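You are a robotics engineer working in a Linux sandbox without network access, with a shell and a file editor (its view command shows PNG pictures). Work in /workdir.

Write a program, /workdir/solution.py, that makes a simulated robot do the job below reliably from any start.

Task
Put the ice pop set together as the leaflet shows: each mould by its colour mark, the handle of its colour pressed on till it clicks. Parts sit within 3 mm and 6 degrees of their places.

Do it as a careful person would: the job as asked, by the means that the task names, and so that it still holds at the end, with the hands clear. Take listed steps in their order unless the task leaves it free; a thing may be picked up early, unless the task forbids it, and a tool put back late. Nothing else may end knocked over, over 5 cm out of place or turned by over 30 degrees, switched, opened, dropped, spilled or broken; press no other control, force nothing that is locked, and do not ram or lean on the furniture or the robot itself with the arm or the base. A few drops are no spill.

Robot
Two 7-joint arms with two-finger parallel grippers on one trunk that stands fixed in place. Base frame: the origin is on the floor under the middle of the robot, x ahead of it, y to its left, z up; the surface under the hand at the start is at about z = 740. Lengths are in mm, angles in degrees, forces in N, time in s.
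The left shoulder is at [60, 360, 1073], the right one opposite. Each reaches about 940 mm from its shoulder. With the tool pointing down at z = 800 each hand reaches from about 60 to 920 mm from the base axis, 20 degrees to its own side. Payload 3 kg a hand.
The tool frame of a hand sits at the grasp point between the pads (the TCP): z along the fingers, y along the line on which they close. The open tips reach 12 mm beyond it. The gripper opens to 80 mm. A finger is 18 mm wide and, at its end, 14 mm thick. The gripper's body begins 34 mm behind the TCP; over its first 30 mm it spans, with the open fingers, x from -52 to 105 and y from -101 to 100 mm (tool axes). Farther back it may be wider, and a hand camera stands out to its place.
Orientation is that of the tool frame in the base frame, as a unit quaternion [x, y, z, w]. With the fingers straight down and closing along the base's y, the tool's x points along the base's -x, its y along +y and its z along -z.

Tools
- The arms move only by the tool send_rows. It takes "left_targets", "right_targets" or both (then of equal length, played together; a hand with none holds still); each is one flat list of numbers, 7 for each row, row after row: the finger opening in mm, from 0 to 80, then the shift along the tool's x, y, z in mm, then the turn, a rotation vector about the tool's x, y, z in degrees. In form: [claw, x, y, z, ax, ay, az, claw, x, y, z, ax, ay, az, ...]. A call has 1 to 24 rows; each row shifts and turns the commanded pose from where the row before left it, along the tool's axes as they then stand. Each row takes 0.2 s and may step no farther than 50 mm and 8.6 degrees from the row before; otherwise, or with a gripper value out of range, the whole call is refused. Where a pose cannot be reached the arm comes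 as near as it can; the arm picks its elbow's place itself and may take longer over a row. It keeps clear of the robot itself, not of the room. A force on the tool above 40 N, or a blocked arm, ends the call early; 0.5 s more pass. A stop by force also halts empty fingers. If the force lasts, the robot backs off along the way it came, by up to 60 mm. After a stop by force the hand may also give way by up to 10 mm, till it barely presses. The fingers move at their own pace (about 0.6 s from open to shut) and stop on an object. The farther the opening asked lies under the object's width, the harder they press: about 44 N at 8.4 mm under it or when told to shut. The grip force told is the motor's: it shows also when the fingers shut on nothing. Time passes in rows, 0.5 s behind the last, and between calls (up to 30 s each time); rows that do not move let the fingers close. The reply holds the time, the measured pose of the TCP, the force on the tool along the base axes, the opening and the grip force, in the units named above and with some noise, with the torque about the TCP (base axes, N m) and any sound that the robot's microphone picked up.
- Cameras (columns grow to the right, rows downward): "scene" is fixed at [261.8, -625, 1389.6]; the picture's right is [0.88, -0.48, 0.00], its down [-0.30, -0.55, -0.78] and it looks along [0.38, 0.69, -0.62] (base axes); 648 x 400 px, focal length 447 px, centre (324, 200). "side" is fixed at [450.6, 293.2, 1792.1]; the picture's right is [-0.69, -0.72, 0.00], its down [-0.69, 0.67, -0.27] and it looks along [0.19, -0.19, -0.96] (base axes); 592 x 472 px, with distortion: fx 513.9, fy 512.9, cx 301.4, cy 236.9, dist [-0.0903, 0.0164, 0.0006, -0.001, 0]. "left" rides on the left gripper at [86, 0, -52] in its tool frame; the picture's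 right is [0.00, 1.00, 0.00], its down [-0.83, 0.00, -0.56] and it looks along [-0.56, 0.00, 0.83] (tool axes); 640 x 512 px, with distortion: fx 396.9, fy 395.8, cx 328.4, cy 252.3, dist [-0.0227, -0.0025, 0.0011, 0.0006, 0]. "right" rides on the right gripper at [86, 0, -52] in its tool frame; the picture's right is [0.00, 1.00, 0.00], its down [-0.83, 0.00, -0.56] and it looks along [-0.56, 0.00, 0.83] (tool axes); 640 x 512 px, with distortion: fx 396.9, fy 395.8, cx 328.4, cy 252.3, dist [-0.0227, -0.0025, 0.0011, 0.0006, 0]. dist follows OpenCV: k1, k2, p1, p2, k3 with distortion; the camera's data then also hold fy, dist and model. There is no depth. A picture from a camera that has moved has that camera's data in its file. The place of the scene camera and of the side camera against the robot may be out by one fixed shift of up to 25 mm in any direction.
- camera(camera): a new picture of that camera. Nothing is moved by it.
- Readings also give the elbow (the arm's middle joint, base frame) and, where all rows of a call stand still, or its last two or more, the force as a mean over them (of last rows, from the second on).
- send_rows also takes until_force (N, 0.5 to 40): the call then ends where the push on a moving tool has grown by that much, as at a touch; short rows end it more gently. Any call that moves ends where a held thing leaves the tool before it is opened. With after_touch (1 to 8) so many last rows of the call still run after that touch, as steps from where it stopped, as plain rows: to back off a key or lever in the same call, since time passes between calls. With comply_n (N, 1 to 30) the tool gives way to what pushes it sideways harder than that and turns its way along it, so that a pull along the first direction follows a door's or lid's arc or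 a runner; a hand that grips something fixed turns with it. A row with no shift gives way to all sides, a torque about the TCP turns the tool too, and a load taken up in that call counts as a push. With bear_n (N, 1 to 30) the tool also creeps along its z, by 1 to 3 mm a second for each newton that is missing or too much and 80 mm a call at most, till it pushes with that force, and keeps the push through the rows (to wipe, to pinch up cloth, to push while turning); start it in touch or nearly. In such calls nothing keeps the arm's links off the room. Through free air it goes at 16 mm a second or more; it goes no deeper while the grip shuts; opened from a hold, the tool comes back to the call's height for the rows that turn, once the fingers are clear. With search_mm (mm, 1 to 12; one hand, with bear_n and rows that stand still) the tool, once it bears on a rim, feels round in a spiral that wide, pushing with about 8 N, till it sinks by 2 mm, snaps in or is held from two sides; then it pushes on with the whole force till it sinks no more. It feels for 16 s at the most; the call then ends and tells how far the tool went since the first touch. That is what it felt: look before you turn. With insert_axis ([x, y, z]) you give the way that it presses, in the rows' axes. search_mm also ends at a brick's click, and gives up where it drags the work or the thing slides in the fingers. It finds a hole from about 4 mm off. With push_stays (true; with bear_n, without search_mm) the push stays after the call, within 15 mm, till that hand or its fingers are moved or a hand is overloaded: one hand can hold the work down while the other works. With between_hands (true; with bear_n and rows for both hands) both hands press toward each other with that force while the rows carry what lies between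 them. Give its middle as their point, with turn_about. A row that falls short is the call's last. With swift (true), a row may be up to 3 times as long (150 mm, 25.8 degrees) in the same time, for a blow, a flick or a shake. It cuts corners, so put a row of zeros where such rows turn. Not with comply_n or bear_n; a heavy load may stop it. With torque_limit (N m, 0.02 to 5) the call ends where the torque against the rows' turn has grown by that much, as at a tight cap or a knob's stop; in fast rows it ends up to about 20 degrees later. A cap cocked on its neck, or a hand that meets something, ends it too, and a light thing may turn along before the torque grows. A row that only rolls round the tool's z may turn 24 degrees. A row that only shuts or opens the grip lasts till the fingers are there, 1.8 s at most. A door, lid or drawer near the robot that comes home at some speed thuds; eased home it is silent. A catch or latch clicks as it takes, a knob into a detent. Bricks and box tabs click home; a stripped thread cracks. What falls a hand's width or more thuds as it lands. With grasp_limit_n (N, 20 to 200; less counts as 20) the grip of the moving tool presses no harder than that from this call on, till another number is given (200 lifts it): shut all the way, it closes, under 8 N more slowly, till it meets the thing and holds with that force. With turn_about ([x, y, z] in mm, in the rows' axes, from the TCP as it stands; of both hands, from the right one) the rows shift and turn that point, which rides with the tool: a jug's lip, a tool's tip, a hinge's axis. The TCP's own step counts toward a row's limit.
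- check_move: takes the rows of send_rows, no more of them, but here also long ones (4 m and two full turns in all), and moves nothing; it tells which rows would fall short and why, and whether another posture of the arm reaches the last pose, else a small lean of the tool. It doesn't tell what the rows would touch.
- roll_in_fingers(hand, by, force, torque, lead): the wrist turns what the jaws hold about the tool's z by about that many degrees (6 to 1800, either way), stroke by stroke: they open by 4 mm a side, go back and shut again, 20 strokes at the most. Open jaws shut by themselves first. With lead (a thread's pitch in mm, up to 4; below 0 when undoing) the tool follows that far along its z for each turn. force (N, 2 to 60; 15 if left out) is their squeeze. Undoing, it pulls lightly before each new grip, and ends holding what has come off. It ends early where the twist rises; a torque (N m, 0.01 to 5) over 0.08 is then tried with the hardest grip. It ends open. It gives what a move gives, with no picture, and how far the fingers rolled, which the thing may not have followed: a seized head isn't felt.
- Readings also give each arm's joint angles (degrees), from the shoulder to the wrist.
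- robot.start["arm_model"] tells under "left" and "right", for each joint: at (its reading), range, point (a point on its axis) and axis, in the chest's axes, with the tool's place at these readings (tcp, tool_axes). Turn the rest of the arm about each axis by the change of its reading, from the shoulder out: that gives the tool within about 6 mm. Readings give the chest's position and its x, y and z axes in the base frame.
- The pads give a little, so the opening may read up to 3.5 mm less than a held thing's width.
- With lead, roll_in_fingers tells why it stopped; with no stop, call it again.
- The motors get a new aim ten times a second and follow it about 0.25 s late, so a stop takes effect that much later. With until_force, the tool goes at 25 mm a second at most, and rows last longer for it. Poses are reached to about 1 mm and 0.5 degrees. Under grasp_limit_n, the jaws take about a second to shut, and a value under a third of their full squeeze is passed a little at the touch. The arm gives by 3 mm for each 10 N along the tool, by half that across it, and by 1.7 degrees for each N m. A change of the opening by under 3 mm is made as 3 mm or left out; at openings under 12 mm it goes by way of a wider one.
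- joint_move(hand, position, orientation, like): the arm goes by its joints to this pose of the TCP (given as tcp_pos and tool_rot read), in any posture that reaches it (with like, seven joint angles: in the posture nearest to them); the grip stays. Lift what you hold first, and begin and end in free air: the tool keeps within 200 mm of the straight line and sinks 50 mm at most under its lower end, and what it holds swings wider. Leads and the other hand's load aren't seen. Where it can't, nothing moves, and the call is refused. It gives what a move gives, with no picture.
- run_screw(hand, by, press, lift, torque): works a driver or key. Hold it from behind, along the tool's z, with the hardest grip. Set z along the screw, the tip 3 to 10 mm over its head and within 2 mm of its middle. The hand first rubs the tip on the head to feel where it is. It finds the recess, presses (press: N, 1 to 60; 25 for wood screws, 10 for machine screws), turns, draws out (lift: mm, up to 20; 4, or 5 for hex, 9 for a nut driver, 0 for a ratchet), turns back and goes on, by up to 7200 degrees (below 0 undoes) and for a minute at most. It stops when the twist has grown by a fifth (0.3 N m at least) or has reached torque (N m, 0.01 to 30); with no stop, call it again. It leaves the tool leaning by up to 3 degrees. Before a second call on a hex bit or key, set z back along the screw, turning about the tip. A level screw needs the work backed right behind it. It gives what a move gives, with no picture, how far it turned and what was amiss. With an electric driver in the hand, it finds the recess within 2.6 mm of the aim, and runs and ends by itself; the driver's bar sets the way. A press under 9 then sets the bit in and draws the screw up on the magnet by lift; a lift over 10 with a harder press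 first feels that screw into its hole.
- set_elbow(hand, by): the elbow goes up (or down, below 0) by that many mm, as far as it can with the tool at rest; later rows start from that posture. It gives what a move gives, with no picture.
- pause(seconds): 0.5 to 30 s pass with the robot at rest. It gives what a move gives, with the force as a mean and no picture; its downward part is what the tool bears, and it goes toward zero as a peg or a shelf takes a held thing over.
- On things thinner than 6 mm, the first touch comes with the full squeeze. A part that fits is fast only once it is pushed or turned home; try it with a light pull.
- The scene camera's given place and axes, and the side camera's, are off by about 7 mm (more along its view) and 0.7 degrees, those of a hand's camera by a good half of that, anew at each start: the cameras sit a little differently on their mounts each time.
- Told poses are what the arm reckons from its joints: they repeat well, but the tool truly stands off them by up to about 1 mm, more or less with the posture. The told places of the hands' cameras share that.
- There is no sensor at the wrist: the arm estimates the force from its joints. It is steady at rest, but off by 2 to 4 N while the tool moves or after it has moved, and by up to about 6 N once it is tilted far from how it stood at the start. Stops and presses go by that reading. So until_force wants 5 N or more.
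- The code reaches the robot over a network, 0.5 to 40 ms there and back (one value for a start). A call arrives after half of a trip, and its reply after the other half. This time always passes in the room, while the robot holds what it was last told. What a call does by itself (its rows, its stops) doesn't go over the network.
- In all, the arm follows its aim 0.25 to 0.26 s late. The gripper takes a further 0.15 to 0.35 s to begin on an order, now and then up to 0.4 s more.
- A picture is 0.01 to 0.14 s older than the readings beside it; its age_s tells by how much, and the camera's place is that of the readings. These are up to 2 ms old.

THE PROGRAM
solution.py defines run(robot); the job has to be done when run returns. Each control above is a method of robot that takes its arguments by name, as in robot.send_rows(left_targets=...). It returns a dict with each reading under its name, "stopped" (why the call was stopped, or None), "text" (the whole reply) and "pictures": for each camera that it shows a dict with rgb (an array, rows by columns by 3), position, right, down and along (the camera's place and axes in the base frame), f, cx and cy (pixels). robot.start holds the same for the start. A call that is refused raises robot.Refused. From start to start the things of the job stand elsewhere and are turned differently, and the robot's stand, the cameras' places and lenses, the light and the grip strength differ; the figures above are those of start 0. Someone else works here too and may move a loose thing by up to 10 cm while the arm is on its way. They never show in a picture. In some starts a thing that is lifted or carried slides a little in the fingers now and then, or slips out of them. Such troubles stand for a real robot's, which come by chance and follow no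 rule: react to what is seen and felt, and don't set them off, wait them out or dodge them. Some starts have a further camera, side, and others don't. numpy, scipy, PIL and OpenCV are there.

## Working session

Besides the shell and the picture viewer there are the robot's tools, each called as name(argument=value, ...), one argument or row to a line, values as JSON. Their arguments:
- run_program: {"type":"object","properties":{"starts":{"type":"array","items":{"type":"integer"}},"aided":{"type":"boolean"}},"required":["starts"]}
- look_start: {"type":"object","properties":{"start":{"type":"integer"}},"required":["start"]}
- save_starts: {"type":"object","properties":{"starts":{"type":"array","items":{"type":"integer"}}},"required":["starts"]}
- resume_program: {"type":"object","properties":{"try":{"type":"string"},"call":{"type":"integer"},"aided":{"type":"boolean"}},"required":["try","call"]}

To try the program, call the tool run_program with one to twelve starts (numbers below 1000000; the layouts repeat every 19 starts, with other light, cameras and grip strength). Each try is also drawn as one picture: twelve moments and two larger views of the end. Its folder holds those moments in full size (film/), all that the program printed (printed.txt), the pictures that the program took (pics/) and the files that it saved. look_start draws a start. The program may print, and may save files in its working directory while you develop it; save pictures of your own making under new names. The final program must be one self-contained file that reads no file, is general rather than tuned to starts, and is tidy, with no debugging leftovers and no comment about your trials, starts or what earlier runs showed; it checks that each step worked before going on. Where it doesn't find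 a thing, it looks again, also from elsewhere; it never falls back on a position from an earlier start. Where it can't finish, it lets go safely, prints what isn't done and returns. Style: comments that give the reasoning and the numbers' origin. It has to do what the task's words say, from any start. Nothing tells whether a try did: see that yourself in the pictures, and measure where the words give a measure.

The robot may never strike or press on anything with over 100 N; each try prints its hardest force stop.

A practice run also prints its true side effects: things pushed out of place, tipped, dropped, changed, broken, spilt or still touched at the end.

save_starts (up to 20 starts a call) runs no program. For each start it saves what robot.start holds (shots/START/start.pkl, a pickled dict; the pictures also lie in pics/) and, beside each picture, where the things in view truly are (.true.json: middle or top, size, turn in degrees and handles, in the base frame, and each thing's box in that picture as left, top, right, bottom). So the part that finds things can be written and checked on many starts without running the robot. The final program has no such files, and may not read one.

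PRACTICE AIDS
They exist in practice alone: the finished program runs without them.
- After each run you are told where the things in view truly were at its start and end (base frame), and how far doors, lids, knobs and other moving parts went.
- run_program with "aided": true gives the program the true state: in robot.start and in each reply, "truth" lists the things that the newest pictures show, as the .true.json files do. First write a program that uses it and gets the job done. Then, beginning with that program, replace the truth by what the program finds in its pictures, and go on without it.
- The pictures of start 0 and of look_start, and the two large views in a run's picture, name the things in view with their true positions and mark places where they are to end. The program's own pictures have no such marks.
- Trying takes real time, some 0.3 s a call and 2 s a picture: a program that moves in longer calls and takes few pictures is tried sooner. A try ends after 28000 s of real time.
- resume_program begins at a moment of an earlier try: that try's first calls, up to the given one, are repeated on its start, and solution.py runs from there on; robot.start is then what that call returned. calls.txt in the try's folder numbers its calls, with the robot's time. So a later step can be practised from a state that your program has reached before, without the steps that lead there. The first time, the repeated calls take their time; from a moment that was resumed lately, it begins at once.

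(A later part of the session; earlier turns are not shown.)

View /workdir/runs/007_start1/film.png

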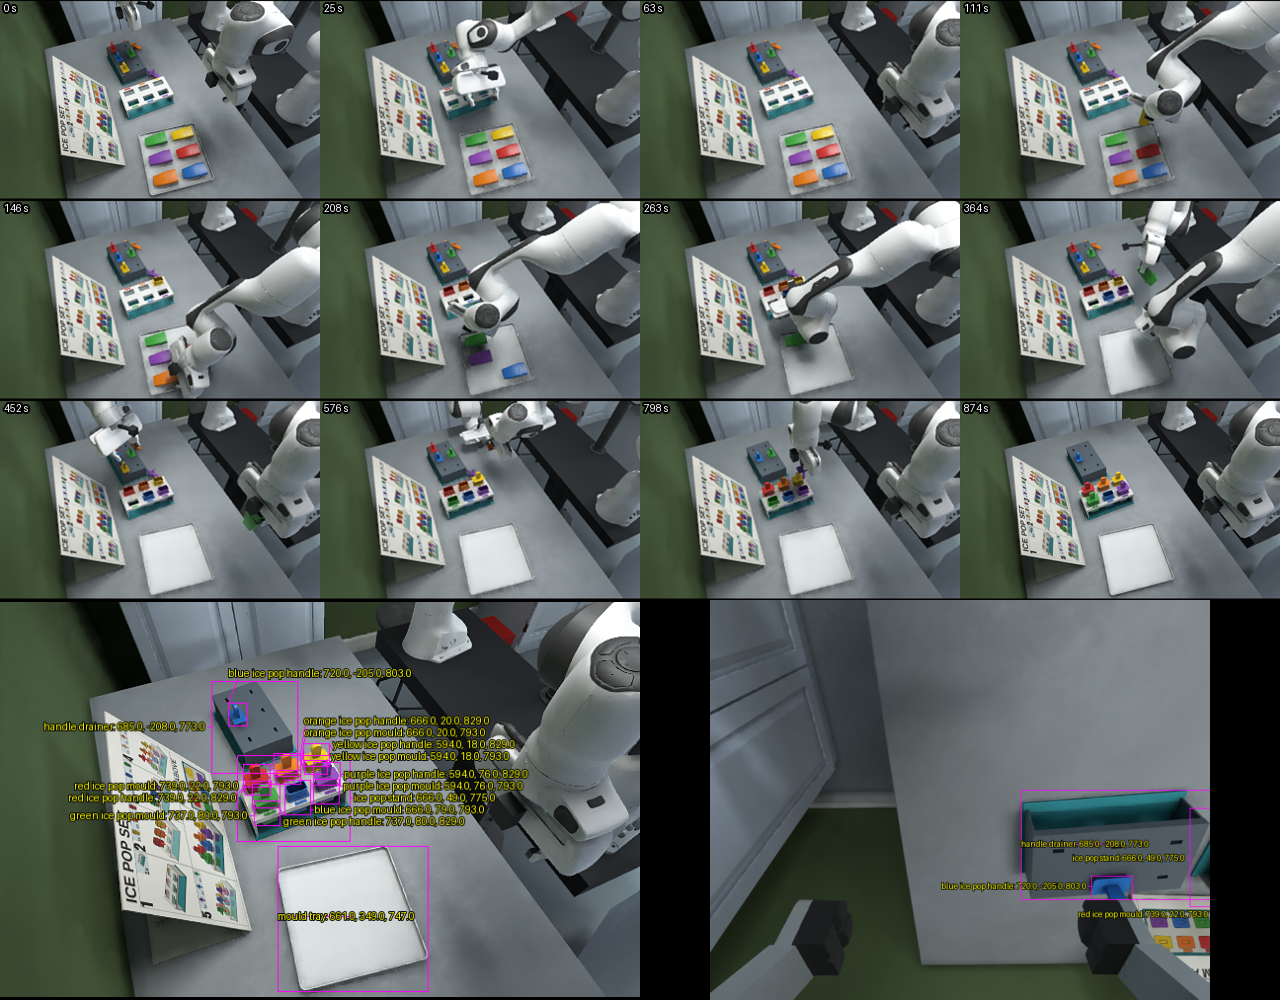

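```bash
cd /workdir && cat build.sh && wc -l src/*.py dev/*.py && ls runs
```

```text
#!/bin/sh
# build.sh [final]
cd /workdir; cat src/[a-z]_*.py > solution.py
[ "$1" = final ] || cat dev/debug.py >> solution.py
python -m py_compile solution.py
   129 src/a_geometry.py
   144 src/b_shapes.py
   430 src/c_vision.py
    99 src/d_arm.py
   179 src/e_hand.py
   145 src/f_world.py
   224 src/g_plan.py
   327 src/h_job.py
    39 dev/base.py
    37 dev/collect.py
    10 dev/crop.py
    63 dev/debug.py
    24 dev/env.py
   122 dev/geofit.py
     3 dev/load.py
     7 dev/mont.py
    31 dev/ortho.py
    20 dev/t1.py
    10 dev/t2.py
    17 dev/t3.py
    14 dev/t4.py
    38 dev/t5.py
    20 dev/t6.py
    21 dev/tk.py
  2153 total
002_start0
003_start0
004_start19
004_start38
005_start1
006_start12
006_start15
006_start17
006_start18
006_start2
006_start4
006_start6
006_start7
006_start8
006_start9
007_start0
007_start1
007_start7
```

```bash
cd /workdir && cat src/a_geometry.py src/b_shapes.py
```

```text
"""Put the ice pop set together: six moulds into the stand, then a handle clicked onto each.

The program keeps a model of the table. Parts are found by fitting their outlines to the colour
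patches in the hand cameras' pictures; grasps, hand-overs and paths are checked against the model
before the arms move; and each step is checked by sight, by the jaws' opening or by sound.

Lengths are in mm, angles in degrees, forces in N. A pose is a 4 x 4 matrix. A box is the 4 x 4
matrix that maps the cube [-1, 1]^3 onto it, so `pose @ box` moves it.
"""
import functools
import itertools
from types import SimpleNamespace

import cv2
import numpy as np
from scipy import ndimage
from scipy.optimize import least_squares, linear_sum_assignment
from scipy.spatial.transform import Rotation

inv = np.linalg.inv
norm = np.linalg.norm


# ---------------------------------------------------------------------------------------------
# Geometry
# ---------------------------------------------------------------------------------------------

def twist(six):
    """Pose(s) from a shift and a rotation vector."""
    six = np.asarray(six, float)
    out = np.tile(np.eye(4), six.shape[:-1] + (1, 1))
    turned = Rotation.from_rotvec(six[..., 3:].reshape(-1, 3), degrees=True).as_matrix()
    out[..., :3, :3] = turned.reshape(six.shape[:-1] + (3, 3))
    out[..., :3, 3] = six[..., :3]
    return out


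def untwist(pose):
    """Shift and rotation vector of pose(s)."""
    vector = Rotation.from_matrix(pose[..., :3, :3].reshape(-1, 3, 3)).as_rotvec(degrees=True)
    return np.concatenate([pose[..., :3, 3], vector.reshape(pose.shape[:-2] + (3,))], -1)


def shift(x=0., y=0., z=0.):
    return twist([x, y, z, 0, 0, 0])


def turn(x=0., y=0., z=0.):
    return twist([0, 0, 0, x, y, z])


def frame(axes, origin):
    """Pose from three axes that are at right angles but for rounding."""
    out = shift(*origin)
    out[:3, :3] = Rotation.from_matrix(np.transpose(axes)).as_matrix()
    return out


def flat(x, y, yaw):
    """Pose of something that stands on the table."""
    return twist([x, y, TABLE, 0, 0, yaw])


def moved(pose, points):
    return points @ np.swapaxes(pose[..., :3, :3], -1, -2) + pose[..., None, :3, 3]


def unit(vector):
    return vector / np.maximum(norm(vector, axis=-1, keepdims=True), 1e-9)


def apart(a, b):
    """Distance and angle between two poses."""
    six = untwist(inv(a) @ b)
    return norm(six[..., :3], axis=-1), norm(six[..., 3:], axis=-1)


CUBE = np.array(list(itertools.product((-1., 1.), repeat=3)))


def box(x0, x1, y0, y1, z0, z1):
    out = np.diag([abs(x1 - x0) / 2, abs(y1 - y0) / 2, abs(z1 - z0) / 2, 1])
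    out[:3, 3] = (x0 + x1) / 2, (y0 + y1) / 2, (z0 + z1) / 2
    return out


def slab(width, depth, z0, z1):
    return box(-width / 2, width / 2, -depth / 2, depth / 2, z0, z1)


def clearance(groups, others, far=25.):
    """Least gap between each group of boxes (groups x boxes x 4 x 4) and the other boxes.

    Below zero it is the depth of the overlap; gaps over `far` count as `far`. The gap of two boxes
    is the widest one along their 15 separating axes, which never overstates the true distance.
    """
    out = np.full(len(groups), float(far))
    if not len(others) or not len(groups):
        return out
    half = norm(others[:, :3, :3], axis=1)
    axes = others[:, :3, :3] / half[:, None]
    offsets = np.einsum('bij,bi->bj', axes, others[:, :3, 3])
    for first in range(0, len(groups), 400):
        chunk = groups[first:first + 400]
        local = np.tensordot(chunk[..., :3, 3], axes, ([2], [1])) - offsets
        rough = norm(np.maximum(np.abs(local) - half, 0), axis=-1)
        group, own, other = np.nonzero(rough - norm(chunk[..., :3, :3], axis=(2, 3))[..., None] < far)
        a, b = chunk[group, own], others[other]
        a_axes, b_axes = unit(np.swapaxes(a[:, :3, :3], 1, 2)), np.swapaxes(axes[other], 1, 2)
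        crossed = np.cross(a_axes[:, :, None], b_axes[:, None]).reshape(-1, 9, 3)
        crossed = np.where(norm(crossed, axis=-1, keepdims=True) > 1e-4, unit(crossed), a_axes[:, :1])
        tests = np.concatenate([a_axes, b_axes, crossed], 1)
        gaps = (np.abs(tests @ (a[:, :3, 3:] - b[:, :3, 3:]))[..., 0]
                - np.abs(tests @ a[:, :3, :3]).sum(-1) - np.abs(tests @ b[:, :3, :3]).sum(-1))
        np.minimum.at(out, first + group, gaps.max(1))
    return out


def first_hit(origin, rays, boxes):
    """Where each ray from `origin` first meets a box, in multiples of the ray (inf: nowhere)."""
    out = np.full(len(rays), np.inf)
    for back in inv(boxes) if len(boxes) else []:
        start = back[:3, :3] @ origin + back[:3, 3]
        steps = back[:3, :3] @ rays.T + 1e-12
        low, high = (-1 - start[:, None]) / steps, (1 - start[:, None]) / steps
        enter, leave = np.minimum(low, high).max(0), np.maximum(low, high).min(0)
        out = np.where((enter < leave) & (enter > 0), np.minimum(out, enter), out)
    return out



# ---------------------------------------------------------------------------------------------
# The set and the gripper. All sizes were measured in close pictures of the hand cameras.
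# ---------------------------------------------------------------------------------------------

TABLE = 740.
# The table, and walls just short of the cupboards at its ends and of the wall behind it.
ROOM = np.array([box(0, 1500, -1200, 1200, TABLE - 200, TABLE), box(1100, 1500, -1200, 1200, 0, 2000),
                 box(150, 1500, 740, 1200, 0, 2000), box(150, 1500, -1200, -740, 0, 2000)])
OVER_TABLE = [(300, 1000), (-560, 720), (TABLE + 2, TABLE + 150)]

# The leaflet's steps 2 and 3 put the moulds in in this order, and steps 4 and 5 the handles.
COLOURS = ('yellow', 'orange', 'red', 'purple', 'blue', 'green')
# Lowest and highest hue and least saturation, with the grey table taken as white. Blue needs
# more saturation than the rest because the drainer's grey is bluish.
HUES = {'red': (-16, 13, .27), 'orange': (13, 37, .25), 'yellow': (37, 66, .27), 'green': (92, 145, .22),
        'teal': (168, 198, .35), 'blue': (201, 230, .42), 'purple': (255, 315, .2)}


def rack(foot, top, height, thickness, pitch, hole):
    """Boxes of a foot plate, two end walls and a top plate with two rows of three holes."""
    xs = [-top[0] / 2, *(k * pitch[0] + side * hole[0] / 2 for k in (-1, 0, 1) for side in (-1, 1)), top[0] / 2]
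    ys = [-top[1] / 2, *(k * pitch[1] + side * hole[1] / 2 for k in (-.5, .5) for side in (-1, 1)), top[1] / 2]
    return np.array([slab(*foot, 0, 4), box(xs[0], xs[0] + 4, ys[0], ys[-1], 0, height),
                     box(xs[-1] - 4, xs[-1], ys[0], ys[-1], 0, height)]
                    + [box(xs[0], xs[-1], *ys[k:k + 2], height - thickness, height) for k in (0, 2, 4)]
                    + [box(*xs[k:k + 2], ys[0], ys[-1], height - thickness, height) for k in (0, 2, 4, 6)])


STAND_HEIGHT, DRAINER_HEIGHT, TRAY_HEIGHT = 70., 66., 14.
STAND = rack((236, 132), (224, 116), STAND_HEIGHT, 15, (72, 58), (47.4, 27.4))
DRAINER = rack((240, 150), (230, 130), DRAINER_HEIGHT, 12, (80, 70), (15, 6.5))
HOLES = np.array([[x, y, STAND_HEIGHT] for y in (29, -29) for x in (-72, 0, 72)])
MARKS = np.array([[x, y, STAND_HEIGHT] for y in (52, -52) for x in (-72, 0, 72)])
MARK_SIZE = (28, 8)
# The leaflet is an A3 board that leans back at 62 degrees from its foot, with a prop behind it.
BOARD_SIZE = (420, 297)
BOARD = turn(x=62)
LEAFLET = np.array([BOARD @ box(-213, 213, -3, 300, -60, 3), box(-213, 213, 70, 196, 0, 130),
                    box(-213, 213, 135, 180, 0, 266)])

# The gripper in its tool frame: palm, its upper half, the box on its back, the camera, its rod and the wrist.
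GRIPPER = np.array([box(-21, 21, -101, 101, -62, -34), box(-30, 30, -103, 103, -100, -62),
                    box(-53, -29, -17, 17, -87, -49), shift(93, 0, -68) @ turn(y=-34) @ slab(28, 27, -14, 14),
                    shift(56, 0, -87) @ turn(y=-22) @ slab(60, 12, -6, 6), box(-45, 45, -45, 45, -190, -100),
                    box(-32, 32, -104, 104, -160, -100)])
# One finger with its pad's face at y = 0: the tip, then the shank that slopes outwards.
FINGER = np.array([box(-9, 9, 0, 15, -8, 12), box(-10, 10, 3, 21, -16, -8), box(-10.5, 10.5, 6, 26, -35, -16)])
HAND_CAMERA = frame([[0, 1, 0], [-.827, 0, -.562], [-.562, 0, .827]], [86, 0, -52])
# Round a part the jaws open 6 mm a side, some four times the error of sight. They come to it, and
# leave it, on a straight line that is long enough to take the fingertips clear of it.
PLAY = 12.
STANDOFF = 55.


def gripper(*openings):
    """Boxes of the gripper with its fingers at each of the openings (numbers, or arrays of them)."""
    ones = [twist(np.multiply.outer(opening, [0, .5, 0, 0, 0, 0]))[..., None, :, :] @ FINGER for opening in openings]
    body = np.broadcast_to(GRIPPER, np.shape(openings[0]) + GRIPPER.shape)
    return np.concatenate(ones + [turn(z=180) @ one for one in ones] + [body], -3)


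def rounded(width, depth, radius, z):
    """Corners of a level rectangle with rounded corners."""
    angles = np.radians([quarter + step for quarter in (0, 90, 180, 270) for step in (0, 30, 60, 90)])
    centres = np.repeat([[1, 1], [-1, 1], [-1, -1], [1, -1]], 4, 0) * (np.array([width, depth]) / 2 - radius)
    return np.c_[centres + radius * np.c_[np.cos(angles), np.sin(angles)], np.full(16, z)]


def blade(thickness, *profile):
    """Corners of a flat piece from its widths at several heights."""
    return np.array([[x * width / 2, y * thickness / 2, z] for width, z in profile for x in (1, -1) for y in (1, -1)])


# How the jaws can close on a part: along its y, x or z.
ACROSS_DEPTH, ACROSS_WIDTH = turn(y=180), turn(z=90) @ turn(y=180)
ACROSS_HEIGHT = frame([[0, -1, 0], [0, 0, 1], [-1, 0, 0]], [0, 0, 0])


class Shape:
    """A kind of part. Its origin is its middle, z points up once it is in place, x is its wide side.
    Half a turn about z leaves both kinds as they are.

    pieces: convex pieces for the outline; boxes: the same, roughly; seat: height of its middle over
    the stand's top when it is in place; gaps: how far above that it may be let go; hover: how far
    above that it clears its neighbours; holds: rows of (where the pads touch, how the jaws close,
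    width there, first and last lean about the jaws' line, how far the TCP may stay back, cost).
    """

    def __init__(self, name, pieces, boxes, seat, gaps, hover, holds):
        self.name, self.pieces, self.boxes = name, pieces, np.array(boxes)
        self.seat, self.gaps, self.hover = seat, gaps, hover
        self.points = self.spread_points()
        # A grasp is the tool's pose in the part's frame. Hand-overs use only the plain ones.
        grasps = np.rec.array(
            [(turn(z=half) @ shift(*spot) @ across @ turn(y=lean) @ turn(z=flip) @ shift(z=-back),
              width, back, cost + back / 40, back == backs[0] and lean % 30 == 0)
             for spot, across, width, (first, last), backs, cost in holds
             for half, flip, lean, back in itertools.product((0, 180), (0, 180), range(first, last + 1, 15), backs)],
            dtype=[('pose', float, (4, 4)), ('width', float), ('back', float), ('cost', float), ('plain', bool)])
        self.grasps = grasps[clearance(grasps.pose[:, None] @ gripper(grasps.width + 4), self.boxes) > .5]

    def spread_points(self):
        """160 points spread evenly over the body, for the coarse search."""
        spread = []
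        for body in self.boxes:
            counts = np.maximum(2, np.round(np.diag(body)[:3] / 3.)).astype(int)
            grid = np.array(list(itertools.product(*(np.linspace(-.9, .9, n) for n in counts))))
            spread.append(moved(body, grid[np.abs(grid).max(1) > .89]))
        spread = np.vstack(spread)
        chosen, distance = [0], np.inf
        while len(chosen) < 160:
            distance = np.minimum(distance, norm(spread - spread[chosen[-1]], axis=1))
            chosen.append(distance.argmax())
        return spread[chosen]


# A tapered cup with a straight collar, and the flange that rests on the stand. It is let go while
# the taper still has play in the hole, so that it centres itself instead of dragging the stand.
MOULD = Shape('mould',
              [np.vstack([rounded(36, 18, 2.7, -45), rounded(46, 26, 4.6, 4.5), rounded(46, 26, 4.6, 45)]),
               np.vstack([rounded(52, 32.4, 5, 17), rounded(52, 32.4, 5, 20)])],
              [slab(40, 21, -45, -22), slab(44, 25, -22, 0), slab(46, 26, 0, 45), slab(52, 32, 17, 20)],
              seat=-17., gaps=(14, 20, 26, 32), hover=110.,
              holds=[((0, 0, 34), ACROSS_WIDTH, 46, (0, 105), (0, 8, 11, 14), 0),
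                     ((0, 0, 35), ACROSS_DEPTH, 26, (0, 105), (0, 8), 0),
                     ((0, 0, 2), ACROSS_WIDTH, 46, (60, 135), (0, 10, 15), .3),
                     ((0, 0, 2), ACROSS_DEPTH, 26, (60, 135), (0, 8), .3),
                     ((0, 0, -32), ACROSS_WIDTH, 42, (75, 180), (0, 5), .6),
                     ((0, 0, -32), ACROSS_DEPTH, 23, (75, 180), (0, 5), .4)])
# Stick, plug, cap and tab. Faces hold better than edges; the cap's end is for tight corners.
HANDLE = Shape('handle',
               [blade(3, (6, -53), (12, -47), (12, 4)),
                np.vstack([rounded(36.4, 17, 3, 3), rounded(41, 21.4, 5, 5.3), rounded(41, 21.4, 5, 10.2)]),
                np.vstack([rounded(54, 33.8, 5.3, 10), rounded(54, 33.8, 5.3, 13)]),
                blade(8, (18, 13), (24, 44.5), (19, 50), (9, 52.7))],
               [slab(12, 3, -53, 3), slab(41, 21, 3, 10), slab(53, 33, 10, 13), slab(23, 8, 13, 52)],
               seat=19., gaps=(0,), hover=125.,
               holds=[((0, 0, 37), ACROSS_DEPTH, 8, (0, 105), (0, 6), 0),
                      ((0, 0, 35), ACROSS_WIDTH, 23, (0, 120), (0, 5, 8, 10), .6),
                      *(((0, 0, z), across, width, (60, 180), (0, 6), cost) for z in (-14, -27, -40)
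                        for across, width, cost in ((ACROSS_DEPTH, 3, .1), (ACROSS_WIDTH, 12, .4))),
                      ((23, 0, 8), ACROSS_HEIGHT, 10, (-90, 90), (3, 6), .8)])
```

```bash
cd /workdir && cat src/c_vision.py
```

```text
# ---------------------------------------------------------------------------------------------
# Seeing
# ---------------------------------------------------------------------------------------------

# A true fit scores about 0.9 or more; shadows and gloss can take that down to 0.75.
GOOD_FIT, FAIR_FIT = .88, .7


class Camera:
    """What is learnt about a hand camera: its colour cast and how it sits on its mount."""

    def __init__(self):
        self.gains = None
        self.error = np.zeros(6)


class View:
    """One picture, freed of distortion and colour cast, with the boxes of the robot's own parts and
    the (part, pose) of what its hands held at that time."""

    def __init__(self, picture, camera, robot, loads=()):
        self.camera, self.robot, self.loads = camera, robot, loads
        self.told = frame([picture['right'], picture['down'], picture['along']], picture['position'])
        self.focal = np.array([picture['f'], picture.get('fy', picture['f'])])
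        self.centre = np.array([picture['cx'], picture['cy']])
        lens = np.array([[self.focal[0], 0, self.centre[0]], [0, self.focal[1], self.centre[1]], [0, 0, 1]])
        rgb = cv2.undistort(np.ascontiguousarray(picture['rgb']), lens, np.array(picture.get('dist', np.zeros(5)), float))
        self.size = np.array(rgb.shape[1::-1])
        if camera.gains is None:
            # A camera's first picture looks down, so most of its pale pixels are grey table.
            high, low = rgb.max(2), rgb.min(2)
            grey = np.median(rgb[(low > .7 * high) & (high > 50) & (high < 230)], 0)
            camera.gains = grey.mean() / grey
        self.rgb = np.clip(rgb * camera.gains, 0, 255).astype(np.uint8)
        hue, saturation, value = cv2.split(cv2.cvtColor(
            cv2.GaussianBlur(self.rgb.astype(np.float32) / 255, (0, 0), .8), cv2.COLOR_RGB2HSV))
        hue = (hue + 30) % 360 - 30
        # The least chroma, 4 % of full scale, is above the grain in dark shadows.
        self.masks = {name: (hue > low) & (hue <= high) & (saturation > least) & (saturation * value > .04)
                      for name, (low, high, least) in HUES.items()}
        self.masks['any'] = np.any([self.masks[colour] for colour in COLOURS], 0)
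        self.masks['pale'] = (saturation < .2) & (value > .45)

    @property
    def pose(self):
        return self.told @ twist(self.camera.error)

    def pixels(self, local):
        return local[..., :2] / np.maximum(local[..., 2:], 5) * self.focal + self.centre

    def project(self, points):
        return self.pixels(moved(inv(self.pose), points))

    def rays(self, pixels):
        return np.c_[(pixels - self.centre) / self.focal, np.ones(len(pixels))] @ self.pose[:3, :3].T

    def inside(self, pixels, border=4):
        return ((pixels > border) & (pixels < self.size - 1 - border)).all(-1)

    def sees(self, points, blockers):
        """Which points are in the picture and not behind one of the boxes."""
        seen = self.inside(self.project(points))
        origin = self.pose[:3, 3]
        seen[seen] = first_hit(origin, points[seen] - origin, blockers) > .995
        return seen

    def at(self, image, pixels):
        column, row = np.moveaxis(np.clip(np.round(pixels), 0, self.size - 1).astype(int), -1, 0)
        return image[row, column]

    def silhouette(self, pieces, pose, grow=0):
        image = np.zeros(self.size[::-1], np.uint8)
        for piece in pieces:
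            corners = np.clip(self.project(moved(pose, piece)), -2000, 3000)
            cv2.fillConvexPoly(image, cv2.convexHull(np.round(corners * 8).astype(np.int32)), 1, shift=3)
        return cv2.dilate(image, np.ones((2 * grow + 1,) * 2, np.uint8)) > 0


class Sight:
    """A view prepared for one thing: the pixels of its colour, what may hide it, and the pixels
    that tell nothing because something else of the same colour is there. `slack` is how far the
    view's place may be out (the arms are true to about 1 mm)."""

    def __init__(self, view, colour, blockers, twins=(), slack=1.):
        self.view, self.blockers, self.slack = view, blockers, slack
        self.twins = np.zeros(view.size[::-1], bool)
        for pieces, pose in twins:
            self.twins |= view.silhouette(pieces, pose, grow=3)
        self.mask = view.masks[colour] & ~self.twins
        self.unsure = self.twins | (view.masks['any'] & ~view.masks[colour])
        self.soft = cv2.GaussianBlur(view.masks[colour].astype(np.float32), (0, 0), .8)

    def outline(self, pieces, pose):
        """Points of the visible outline, 3 px apart: in the thing's frame, in the picture, and normals."""
        to_camera = inv(self.view.pose) @ pose
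        hulls, found = [], []
        for piece in pieces:
            local = moved(to_camera, piece)
            if local[:, 2].min() < 20:
                continue
            corners = self.view.pixels(local)
            start = cv2.convexHull(corners.astype(np.float32), returnPoints=False)[:, 0]
            end = np.roll(start, -1)
            sides = corners[end] - corners[start]
            lengths, normals = norm(sides, axis=1), unit(sides[:, ::-1] * [1, -1])
            hulls.append((normals, (normals * corners[start]).sum(1)))
            ends = np.cumsum(lengths)
            way = np.arange(1.5, ends[-1], max(3, ends[-1] / 250))
            side = np.searchsorted(ends, way)
            share = (1 - (ends[side] - way) / lengths[side])[:, None]
            points = piece[start[side]] * (1 - share) + piece[end[side]] * share
            found.append(np.c_[points, self.view.pixels(moved(to_camera, points)), normals[side]])
        kept = [np.zeros((0, 7))]
        for own, rows in enumerate(found):
            for normals, offsets in hulls[:own] + hulls[own + 1:]:
                for out in (0, 3):
                    rows = rows[((rows[:, 3:5] + out * rows[:, 5:]) @ normals.T - offsets).max(1) > .3]
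            kept.append(rows)
        rows = np.vstack(kept)
        rows = rows[self.view.sees(moved(pose, rows[:, :3]), self.blockers)
                    & ~self.view.at(self.twins, rows[:, 3:5] + 2 * rows[:, 5:])]
        return rows[:, :3], rows[:, 3:5], rows[:, 5:]

    def edges(self, pieces, pose, reach):
        """Outline points, where the picture has their edge, its normals, and how many were sought."""
        points, pixels, normals = self.outline(pieces, pose)

        def across(image, steps):
            spots = pixels[:, None] + steps[..., None] * normals[:, None]
            return ndimage.map_coordinates(image, [spots[..., 1], spots[..., 0]], float, order=1, mode='nearest')

        # The nearest place where the colour ends ...
        steps = np.arange(-reach - .5, reach + .6, .5)
        mask = across(self.soft, steps[None])
        fall = mask[:, :-2] - mask[:, 2:]
        best = np.argmax(np.minimum(fall, .4) - np.abs(steps[1:-1]) * .003 + fall * .1, 1)
        rough = steps[1:-1][best]
        # ... and, finer than a pixel, where the inner and the outer colour are mixed half and half.
        colours = np.stack([across(self.view.rgb[..., k], rough[:, None] + np.arange(-3, 3.1, .5))
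                            for k in range(3)], -1)
        outer = colours[:, -2:].mean(1, keepdims=True)
        contrast = colours[:, :2].mean(1, keepdims=True) - outer
        share = np.clip(((colours - outer) * contrast).sum(-1) / np.maximum((contrast ** 2).sum(-1), 1), 0, 1)
        fine = np.where(norm(contrast[:, 0], axis=1) > 25, np.clip(share.sum(1) * .5 - 3.25, -1.5, 1.5), 0)
        good = fall[np.arange(len(best)), best] > .28
        return points[good], (pixels + (rough + fine)[:, None] * normals)[good], normals[good], len(points)

    def overlap(self, shape, pose):
        """Areas in mm^2: where the part shows as expected, where it is missing, and what sticks out."""
        view = self.view
        origin = view.pose[:3, 3]
        depth = (inv(view.pose) @ pose)[2, 3]
        if depth < 40:
            return np.zeros(3)
        drawn = view.silhouette(shape.pieces, pose)
        core = ndimage.binary_erosion(drawn) & ~self.mask & ~self.unsure
        missing = np.argwhere(core[::2, ::2])[:, ::-1] * 2
        rays = view.rays(missing)
        hidden = first_hit(origin, rays, self.blockers) < np.minimum(first_hit(origin, rays, pose @ shape.boxes), depth + 55)
        shown = drawn & self.mask
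        _, patches = cv2.connectedComponents(self.mask.astype(np.uint8))
        beyond = ~view.silhouette(shape.pieces, pose, grow=2) & np.isin(patches, np.unique(patches[shown]))
        return np.array([shown.sum(), 4 * (~hidden & view.inside(missing)).sum(), beyond.sum()]) * (depth / view.focal[0]) ** 2


def refine(pieces, pose, sights, reach=8., spread=(20, 20, 20, 20, 20, 20), pivot=None, rounds=8):
    """Fit a pose so that the outline lies on the pictures' edges.

    `spread` says how far the pose may be out, along and about the axes of `pivot`. Returns the pose
    and the share of the visible outline that has its edge within 1.5 px or half a millimetre.
    """
    pivot = pose if pivot is None else pivot
    fixed, six = inv(pivot) @ pose, np.zeros(6)
    stiffness = np.diag(1 / np.square(spread))
    for count in range(rounds):
        pose = pivot @ twist(six) @ fixed
        within = max(3., reach * .62 ** count)
        normal, pull, close, sought = stiffness.copy(), -stiffness @ six, 0, 0
        for sight in sights:
            points, targets, normals, tried = sight.edges(pieces, pose, within)
            view = sight.view
            to_camera = inv(view.pose) @ pivot
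            levers = moved(twist(six) @ fixed, points)
            local = moved(to_camera, levers)
            misses = ((targets - view.pixels(local)) * normals).sum(1)
            scaled = normals * view.focal / local[:, 2:]
            rates = np.c_[scaled, -(scaled * local[:, :2]).sum(1) / local[:, 2]] @ to_camera[:3, :3]
            rates = np.c_[rates, np.cross(levers - six[:3], rates) * np.pi / 180]
            # Each view may be shifted as a whole by its slack; that shift is solved for and left out.
            offset = np.zeros(3)
            for _ in range(2):
                left = misses - rates[:, :3] @ offset
                weights = .3 / (1 + (left / max(.7, within / 3)) ** 2)
                block, push = rates.T @ (rates * weights[:, None]), rates.T @ (weights * misses)
                give = inv(block[:3, :3] + np.eye(3) / sight.slack ** 2)
                offset = give @ push[:3]
            normal += block - block[:, :3] @ give @ block[:3]
            pull += push - block[:, :3] @ offset
            close += (np.abs(misses - rates[:, :3] @ offset) < np.maximum(1.5, .5 * view.focal[0] / local[:, 2])).sum()
            sought += tried
        six = six + np.linalg.solve(normal, pull)
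    return pivot @ twist(six) @ fixed, close / max(sought, 30)


def agreement(shape, pose, sights):
    """How well a pose explains the colour patches (0 to 1), and how much of the part shows, in mm^2."""
    shown, missing, beyond = np.sum([sight.overlap(shape, pose) for sight in sights], 0)
    return shown / (shown + missing + beyond + 1), shown


def likely_spots(sights, region):
    """Middles of the places in the region where several views agree on the colour, largest first."""
    axes = [np.arange(low, high, 6.) for low, high in region]
    grid = np.stack(np.meshgrid(*axes, indexing='ij'), -1).reshape(-1, 3)
    shows = []
    for sight in sights:
        pixels = sight.view.project(grid)
        wide = cv2.dilate(sight.mask.astype(np.uint8), np.ones((7, 7), np.uint8)) > 0
        shows.append(sight.view.inside(pixels) & sight.view.at(wide, pixels))
    chosen = np.flatnonzero(np.sum(shows, 0) >= 2)
    votes = np.zeros(len(chosen))
    for sight, shown in zip(sights, shows):
        seen = sight.view.sees(grid[chosen], sight.blockers) & ~sight.view.at(sight.unsure, sight.view.project(grid[chosen]))
        votes += np.where(shown[chosen], 1., -2.) * seen
    solid = np.zeros(len(grid))
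    solid[chosen] = np.where(votes >= 2, votes, 0)
    solid = solid.reshape([len(axis) for axis in axes])
    labels, count = ndimage.label(solid, np.ones((3, 3, 3)))
    names = np.arange(1, count + 1)
    names = names[np.argsort(-ndimage.sum(solid, labels, names))]
    return [np.array(region)[:, 0] + 6 * np.array(ndimage.center_of_mass(solid, labels, name))
            for name in names[:3] if (labels == name).sum() >= 12]


def coarse_poses(shape, spot, sights):
    """The best few poses near a spot, from many orientations pulled onto the colour patches."""
    poses = shift(*spot) @ np.array(
        [turn(z=yaw) @ turn(x=tilt) @ turn(z=roll) for tilt, yaws, rolls in
         ((0, 1, 8), (45, 8, 4), (85, 16, 4), (108, 16, 4), (145, 6, 3), (180, 1, 4))
         for yaw in np.arange(yaws) * 360 / yaws for roll in np.arange(rolls) * 180 / rolls])
    prepared = []
    for sight in sights:
        view = sight.view
        origin, middle = view.pose[:3, 3], view.project(spot[None])[0]
        scale = norm(spot - origin) / view.focal[0]
        _, patches, stats, centres = cv2.connectedComponentsWithStats(sight.mask.astype(np.uint8))
        near = np.flatnonzero((norm(centres - middle, axis=1) * scale < 55) & (stats[:, 4] * scale ** 2 > 40))
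        pixels = np.argwhere(np.isin(patches, near[near > 0]))[:, ::-1]
        if len(pixels) < 40:
            continue
        # For each pixel the nearest one of the colour, and (coarser) the depth of what may hide the part.
        nearest = np.stack(ndimage.distance_transform_edt(~sight.mask, return_distances=False, return_indices=True)[::-1], -1)
        coarse = np.stack(np.meshgrid(*(np.arange(0, size + 3, 4) for size in view.size)), -1)
        front = first_hit(origin, view.rays(coarse.reshape(-1, 2)), sight.blockers).reshape(coarse.shape[:2])
        prepared.append((len(pixels), sight, pixels[np.linspace(0, len(pixels) - 1, 60).astype(int)], nearest, front))
    prepared = sorted(prepared, key=lambda entry: -entry[0])[:4]
    if not prepared:
        return []
    for keep in (300, 300, 300, 100, 100, 100, 40, 40, 40, 40, 40, 16):
        normal, pull, cost = np.tile(np.diag([.3] * 3 + [.1] * 3), (len(poses), 1, 1)), np.zeros((len(poses), 6)), 0
        for _, sight, pixels, nearest, front in prepared:
            view = sight.view
            to_camera = inv(view.pose) @ poses
            local = moved(to_camera, shape.points)
            drawn = view.pixels(local)
            cell = np.clip(drawn / 4 + .5, 0, np.array(front.shape[::-1]) - 1).astype(int)
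            seen = view.inside(drawn) & ~view.at(sight.unsure, drawn) & (front[cell[..., 1], cell[..., 0]] > local[..., 2] - 4)
            # Points of the part are pulled into the patch, and pixels of the patch pull their nearest point.
            closest = ((drawn ** 2).sum(-1)[:, None] - 2 * pixels @ np.swapaxes(drawn, 1, 2)).argmin(2)
            which = np.c_[np.tile(np.arange(len(shape.points)), (len(poses), 1)), closest]
            local = np.take_along_axis(local, which[..., None], 1)
            goals = np.concatenate([view.at(nearest, drawn), np.broadcast_to(pixels, closest.shape + (2,))], 1)
            gaps = (goals - view.pixels(local)) / view.focal * local[..., 2:]
            misses = np.maximum(0, norm(gaps, axis=-1) - np.r_[np.full(len(shape.points), .7), np.full(len(pixels), 2.5)])
            counts = np.c_[seen, np.full(closest.shape, 2.5)]
            cost = cost + (counts * np.log1p((misses / 2) ** 2)).sum(1)
            weights = counts * np.where(misses > 0, 1, .02) / (1 + (misses / 10) ** 2)
            ways = unit(gaps)
            rates = np.concatenate([ways, -(ways * local[..., :2]).sum(-1, keepdims=True) / local[..., 2:]], -1) @ to_camera[:, :3, :3]
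            rates = np.concatenate([rates, np.cross(shape.points[which], rates) * np.pi / 180], -1)
            normal += np.swapaxes(rates, 1, 2) @ (rates * weights[..., None])
            pull += (rates * (weights * misses)[..., None]).sum(1)
        cost = cost + 20 * np.maximum(0, TABLE - 3 - moved(poses, shape.points)[..., 2].min(1))
        poses = (poses @ twist(np.linalg.solve(normal, pull[..., None])[..., 0] * 1.3))[np.argsort(cost)[:keep]]
    distinct = []
    for pose in poses:
        if all(change(pose, other) > 10 for other in distinct):
            distinct.append(pose)
    return distinct[:4]


def change(pose, other):
    """Roughly how far any point of a part moves between two poses, half turns about z aside."""
    distance, angle = apart(pose, np.array([other, other @ turn(z=180)]))
    return (distance + angle * .7).min()


def best_fit(shape, guesses, sights, **options):
    """Refine the guesses until one fits well. Returns the best pose and its score (0 to 1), or (None, 0)."""
    best, best_score = None, 0.
    for guess in guesses:
        pose, on_edges = refine(shape.pieces, guess, sights, **options)
        explained, area = agreement(shape, pose, sights)
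        # From the side a part shows 2000 to 4000 mm^2; a glimpse of under 600 proves little.
        score = explained * (.5 + .5 * on_edges) * min(1, area / 600)
        if score > best_score:
            best, best_score = pose, score
        if best_score > GOOD_FIT:
            break
    return best, best_score


def search(shape, sights):
    """The part's pose anywhere on the table and its score, or (None, 0)."""
    best = (None, 0.)
    for spot in likely_spots(sights, OVER_TABLE):
        near = [sight for sight in sights if sight.view.inside(sight.view.project(spot[None]), -40)[0]]
        best = max(best, best_fit(shape, coarse_poses(shape, spot, near), near), key=lambda fit: fit[1])
        if best[1] > GOOD_FIT:
            break
    return best


PLAN_GRID = np.stack(np.meshgrid(np.arange(350, 1000, 2.5), np.arange(-650, 650, 2.5), indexing='ij'), -1)


def plan_map(views, name, height):
    """The table seen from above at a height: how many views show a pixel of that mask at each place."""
    points = np.dstack([PLAN_GRID, np.full(PLAN_GRID.shape[:2], TABLE + height)]).reshape(-1, 3)
    total = np.zeros(len(points), np.float32)
    for view in views:
        pixels = view.project(points)
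        total += view.inside(pixels) & view.at(view.masks[name], pixels)
    return total.reshape(PLAN_GRID.shape[:2])


def match_plan(layers):
    """Place on the table at which the rectangles of all layers collect most of their maps.

    layers: (map, [(x, y, width, depth, weight), ...]). The pattern must be the same after half a turn.
    """
    cells = np.stack(np.meshgrid(*[np.arange(-60, 61) * 2.5] * 2, indexing='ij'), -1)
    best = (-np.inf,)
    for yaw in np.arange(0, 180, 2.):
        local = cells @ turn(z=yaw)[:2, :2]
        total = 0
        for image, rectangles in layers:
            kernel = sum(weight * np.clip((np.array([width, depth]) / 2 - np.abs(local - [x, y])).min(-1) / 2.5 + .5, 0, 1)
                         for x, y, width, depth, weight in rectangles)
            total = total + cv2.filter2D(image, -1, kernel.astype(np.float32), borderType=cv2.BORDER_CONSTANT)
        best = max(best, (total.max(), *PLAN_GRID.reshape(-1, 2)[total.argmax()], yaw))
    return flat(*best[1:])


MARK_PIECES = [mark + [[x * MARK_SIZE[0] / 2, y * MARK_SIZE[1] / 2, 0] for x in (1, -1) for y in (1, -1)] for mark in MARKS]
FOOT_PIECES = [np.vstack([rounded(240, 150, 2, 0), rounded(240, 150, 2, 3.5)])]
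# Stand and drainer lie flat on the table: only their place and turn are unknown.
ON_TABLE = (20, 20, .3, .1, .1, 10)


def spot_stand(views):
    """Rough pose of the stand: six coloured marks, each with a white rim."""
    colour = [(x, y, width, depth, weight) for x, y, _ in MARKS for width, depth, weight in ((30, 10, 1.5), (56, 14, -.5))]
    white = [(x, y, 30, 10, .5) for x in (-36, 36, -101, 101) for y in (52, -52)] + [(0, 0, 220, 14, .25)]
    return match_plan([(plan_map(views, 'any', STAND_HEIGHT), colour), (plan_map(views, 'pale', STAND_HEIGHT), white)])


def spot_drainer(views, stand):
    """Rough pose of the drainer: its teal foot plate, which cannot show where its dark top is."""
    foot, top = plan_map(views, 'teal', 3), plan_map(views, 'teal', DRAINER_HEIGHT)
    local = moved(inv(stand), np.dstack([PLAN_GRID, np.zeros(foot.shape)]))
    foot[(np.abs(local[..., :2]) < [128, 76]).all(-1)] = 0
    return match_plan([(foot, [(0, 0, 240, 150, 1.5), (0, 0, 256, 166, -.5)]), (top, [(0, 0, 230, 130, -1)])])


def spot_leaflet(views, blockers):
    """Pose of the leaflet's foot: where the rim of its white board is brighter than what lies beside it."""
    width, length = BOARD_SIZE
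    along, up = np.linspace(-width / 2 + 15, width / 2 - 15, 20), np.linspace(15, length - 15, 10)
    rim = np.array([[x, 0, 0, 0, -1, 0] for x in along] + [[x, length, 0, 0, 1, 0] for x in along]
                   + [[side * width / 2, y, 0, side, 0, 0] for side in (1, -1) for y in up])
    whites = [np.log(cv2.blur(view.rgb.min(2).astype(np.float32), (3, 3)) + 20) for view in views]
    # It faces the robot from behind the stand. A coarse grid over all such places, then finer ones.
    best = np.array([880., 30, -90])
    for span, steps, gap in (((150, 200, 24), (31, 41, 13), 8), ((12, 80, 4), (9, 41, 9), 4), ((3, 4, 1), (7, 9, 5), 2)):
        places = best + np.array(list(itertools.product(*map(np.linspace, np.negative(span), span, steps))))
        boards = twist(np.insert(places, [2, 2, 2], [TABLE, 0, 0], 1)) @ BOARD
        score = 0
        for view, white in zip(views, whites):
            inner, outer = (view.pixels(moved(inv(view.pose) @ boards, rim[:, :3] + way * rim[:, 3:])) for way in (-gap, gap))
            covered = view.silhouette([moved(one, CUBE) for one in (*view.robot, *blockers)], np.eye(4), grow=4)
            seen = view.inside(inner) & view.inside(outer) & ~view.at(covered, inner) & ~view.at(covered, outer)
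            score = score + (seen * np.clip(view.at(white, inner) - view.at(white, outer), -.25, .25)).sum(1)
        best = places[score.argmax()]
    return flat(*best)


def read_marks(stand, sights):
    """The hole that belongs to each colour, or None unless each mark shows a colour of its own."""
    counts = np.zeros((len(COLOURS), len(MARKS)))
    for sight in sights:
        for number, mark in enumerate(MARKS):
            points = moved(stand, mark + [[x, y, .5] for x in range(-10, 11, 4) for y in (-1.5, 1.5)])
            pixels = sight.view.project(points[sight.view.sees(points, sight.blockers)])
            counts[:, number] += [sight.view.at(sight.view.masks[colour], pixels).sum() for colour in COLOURS]
    colours, holes = linear_sum_assignment(counts, maximize=True)
    if (counts[colours, holes] > np.maximum(5, .3 * counts[:, holes].sum(0))).sum() < 5:
        return None
    return {COLOURS[colour]: HOLES[hole] for colour, hole in zip(colours, holes)}


def calibrate(camera, stand, sights):
    """Find how the camera sits on its mount from its views of the stand's marks; returns the stand."""
    for reach in (12, 6, 3, 3):
        found = [(sight.view, *sight.edges(MARK_PIECES, stand, reach)[:3]) for sight in sights]

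        def misses(six_six):
            error, place = twist(six_six[:6]), stand @ twist([*six_six[6:8], 0, 0, 0, six_six[8]])
            off = [((view.pixels(moved(inv(view.told @ error) @ place, points)) - targets) * normals).sum(1)
                   for view, points, targets, normals in found]
            # The mount is out by about 4 mm and 0.4 degrees. As the arm's own error is the same for
            # all points of a view, the many points must not outweigh that.
            return np.concatenate([np.concatenate(off) * .15, six_six[:6] / [4, 4, 6, .4, .4, .4] * .5])

        answer = least_squares(misses, np.r_[camera.error, 0, 0, 0], loss='soft_l1', f_scale=.3).x
        camera.error = answer[:6]
        stand = stand @ twist([*answer[6:8], 0, 0, 0, answer[8]])
    return stand
```

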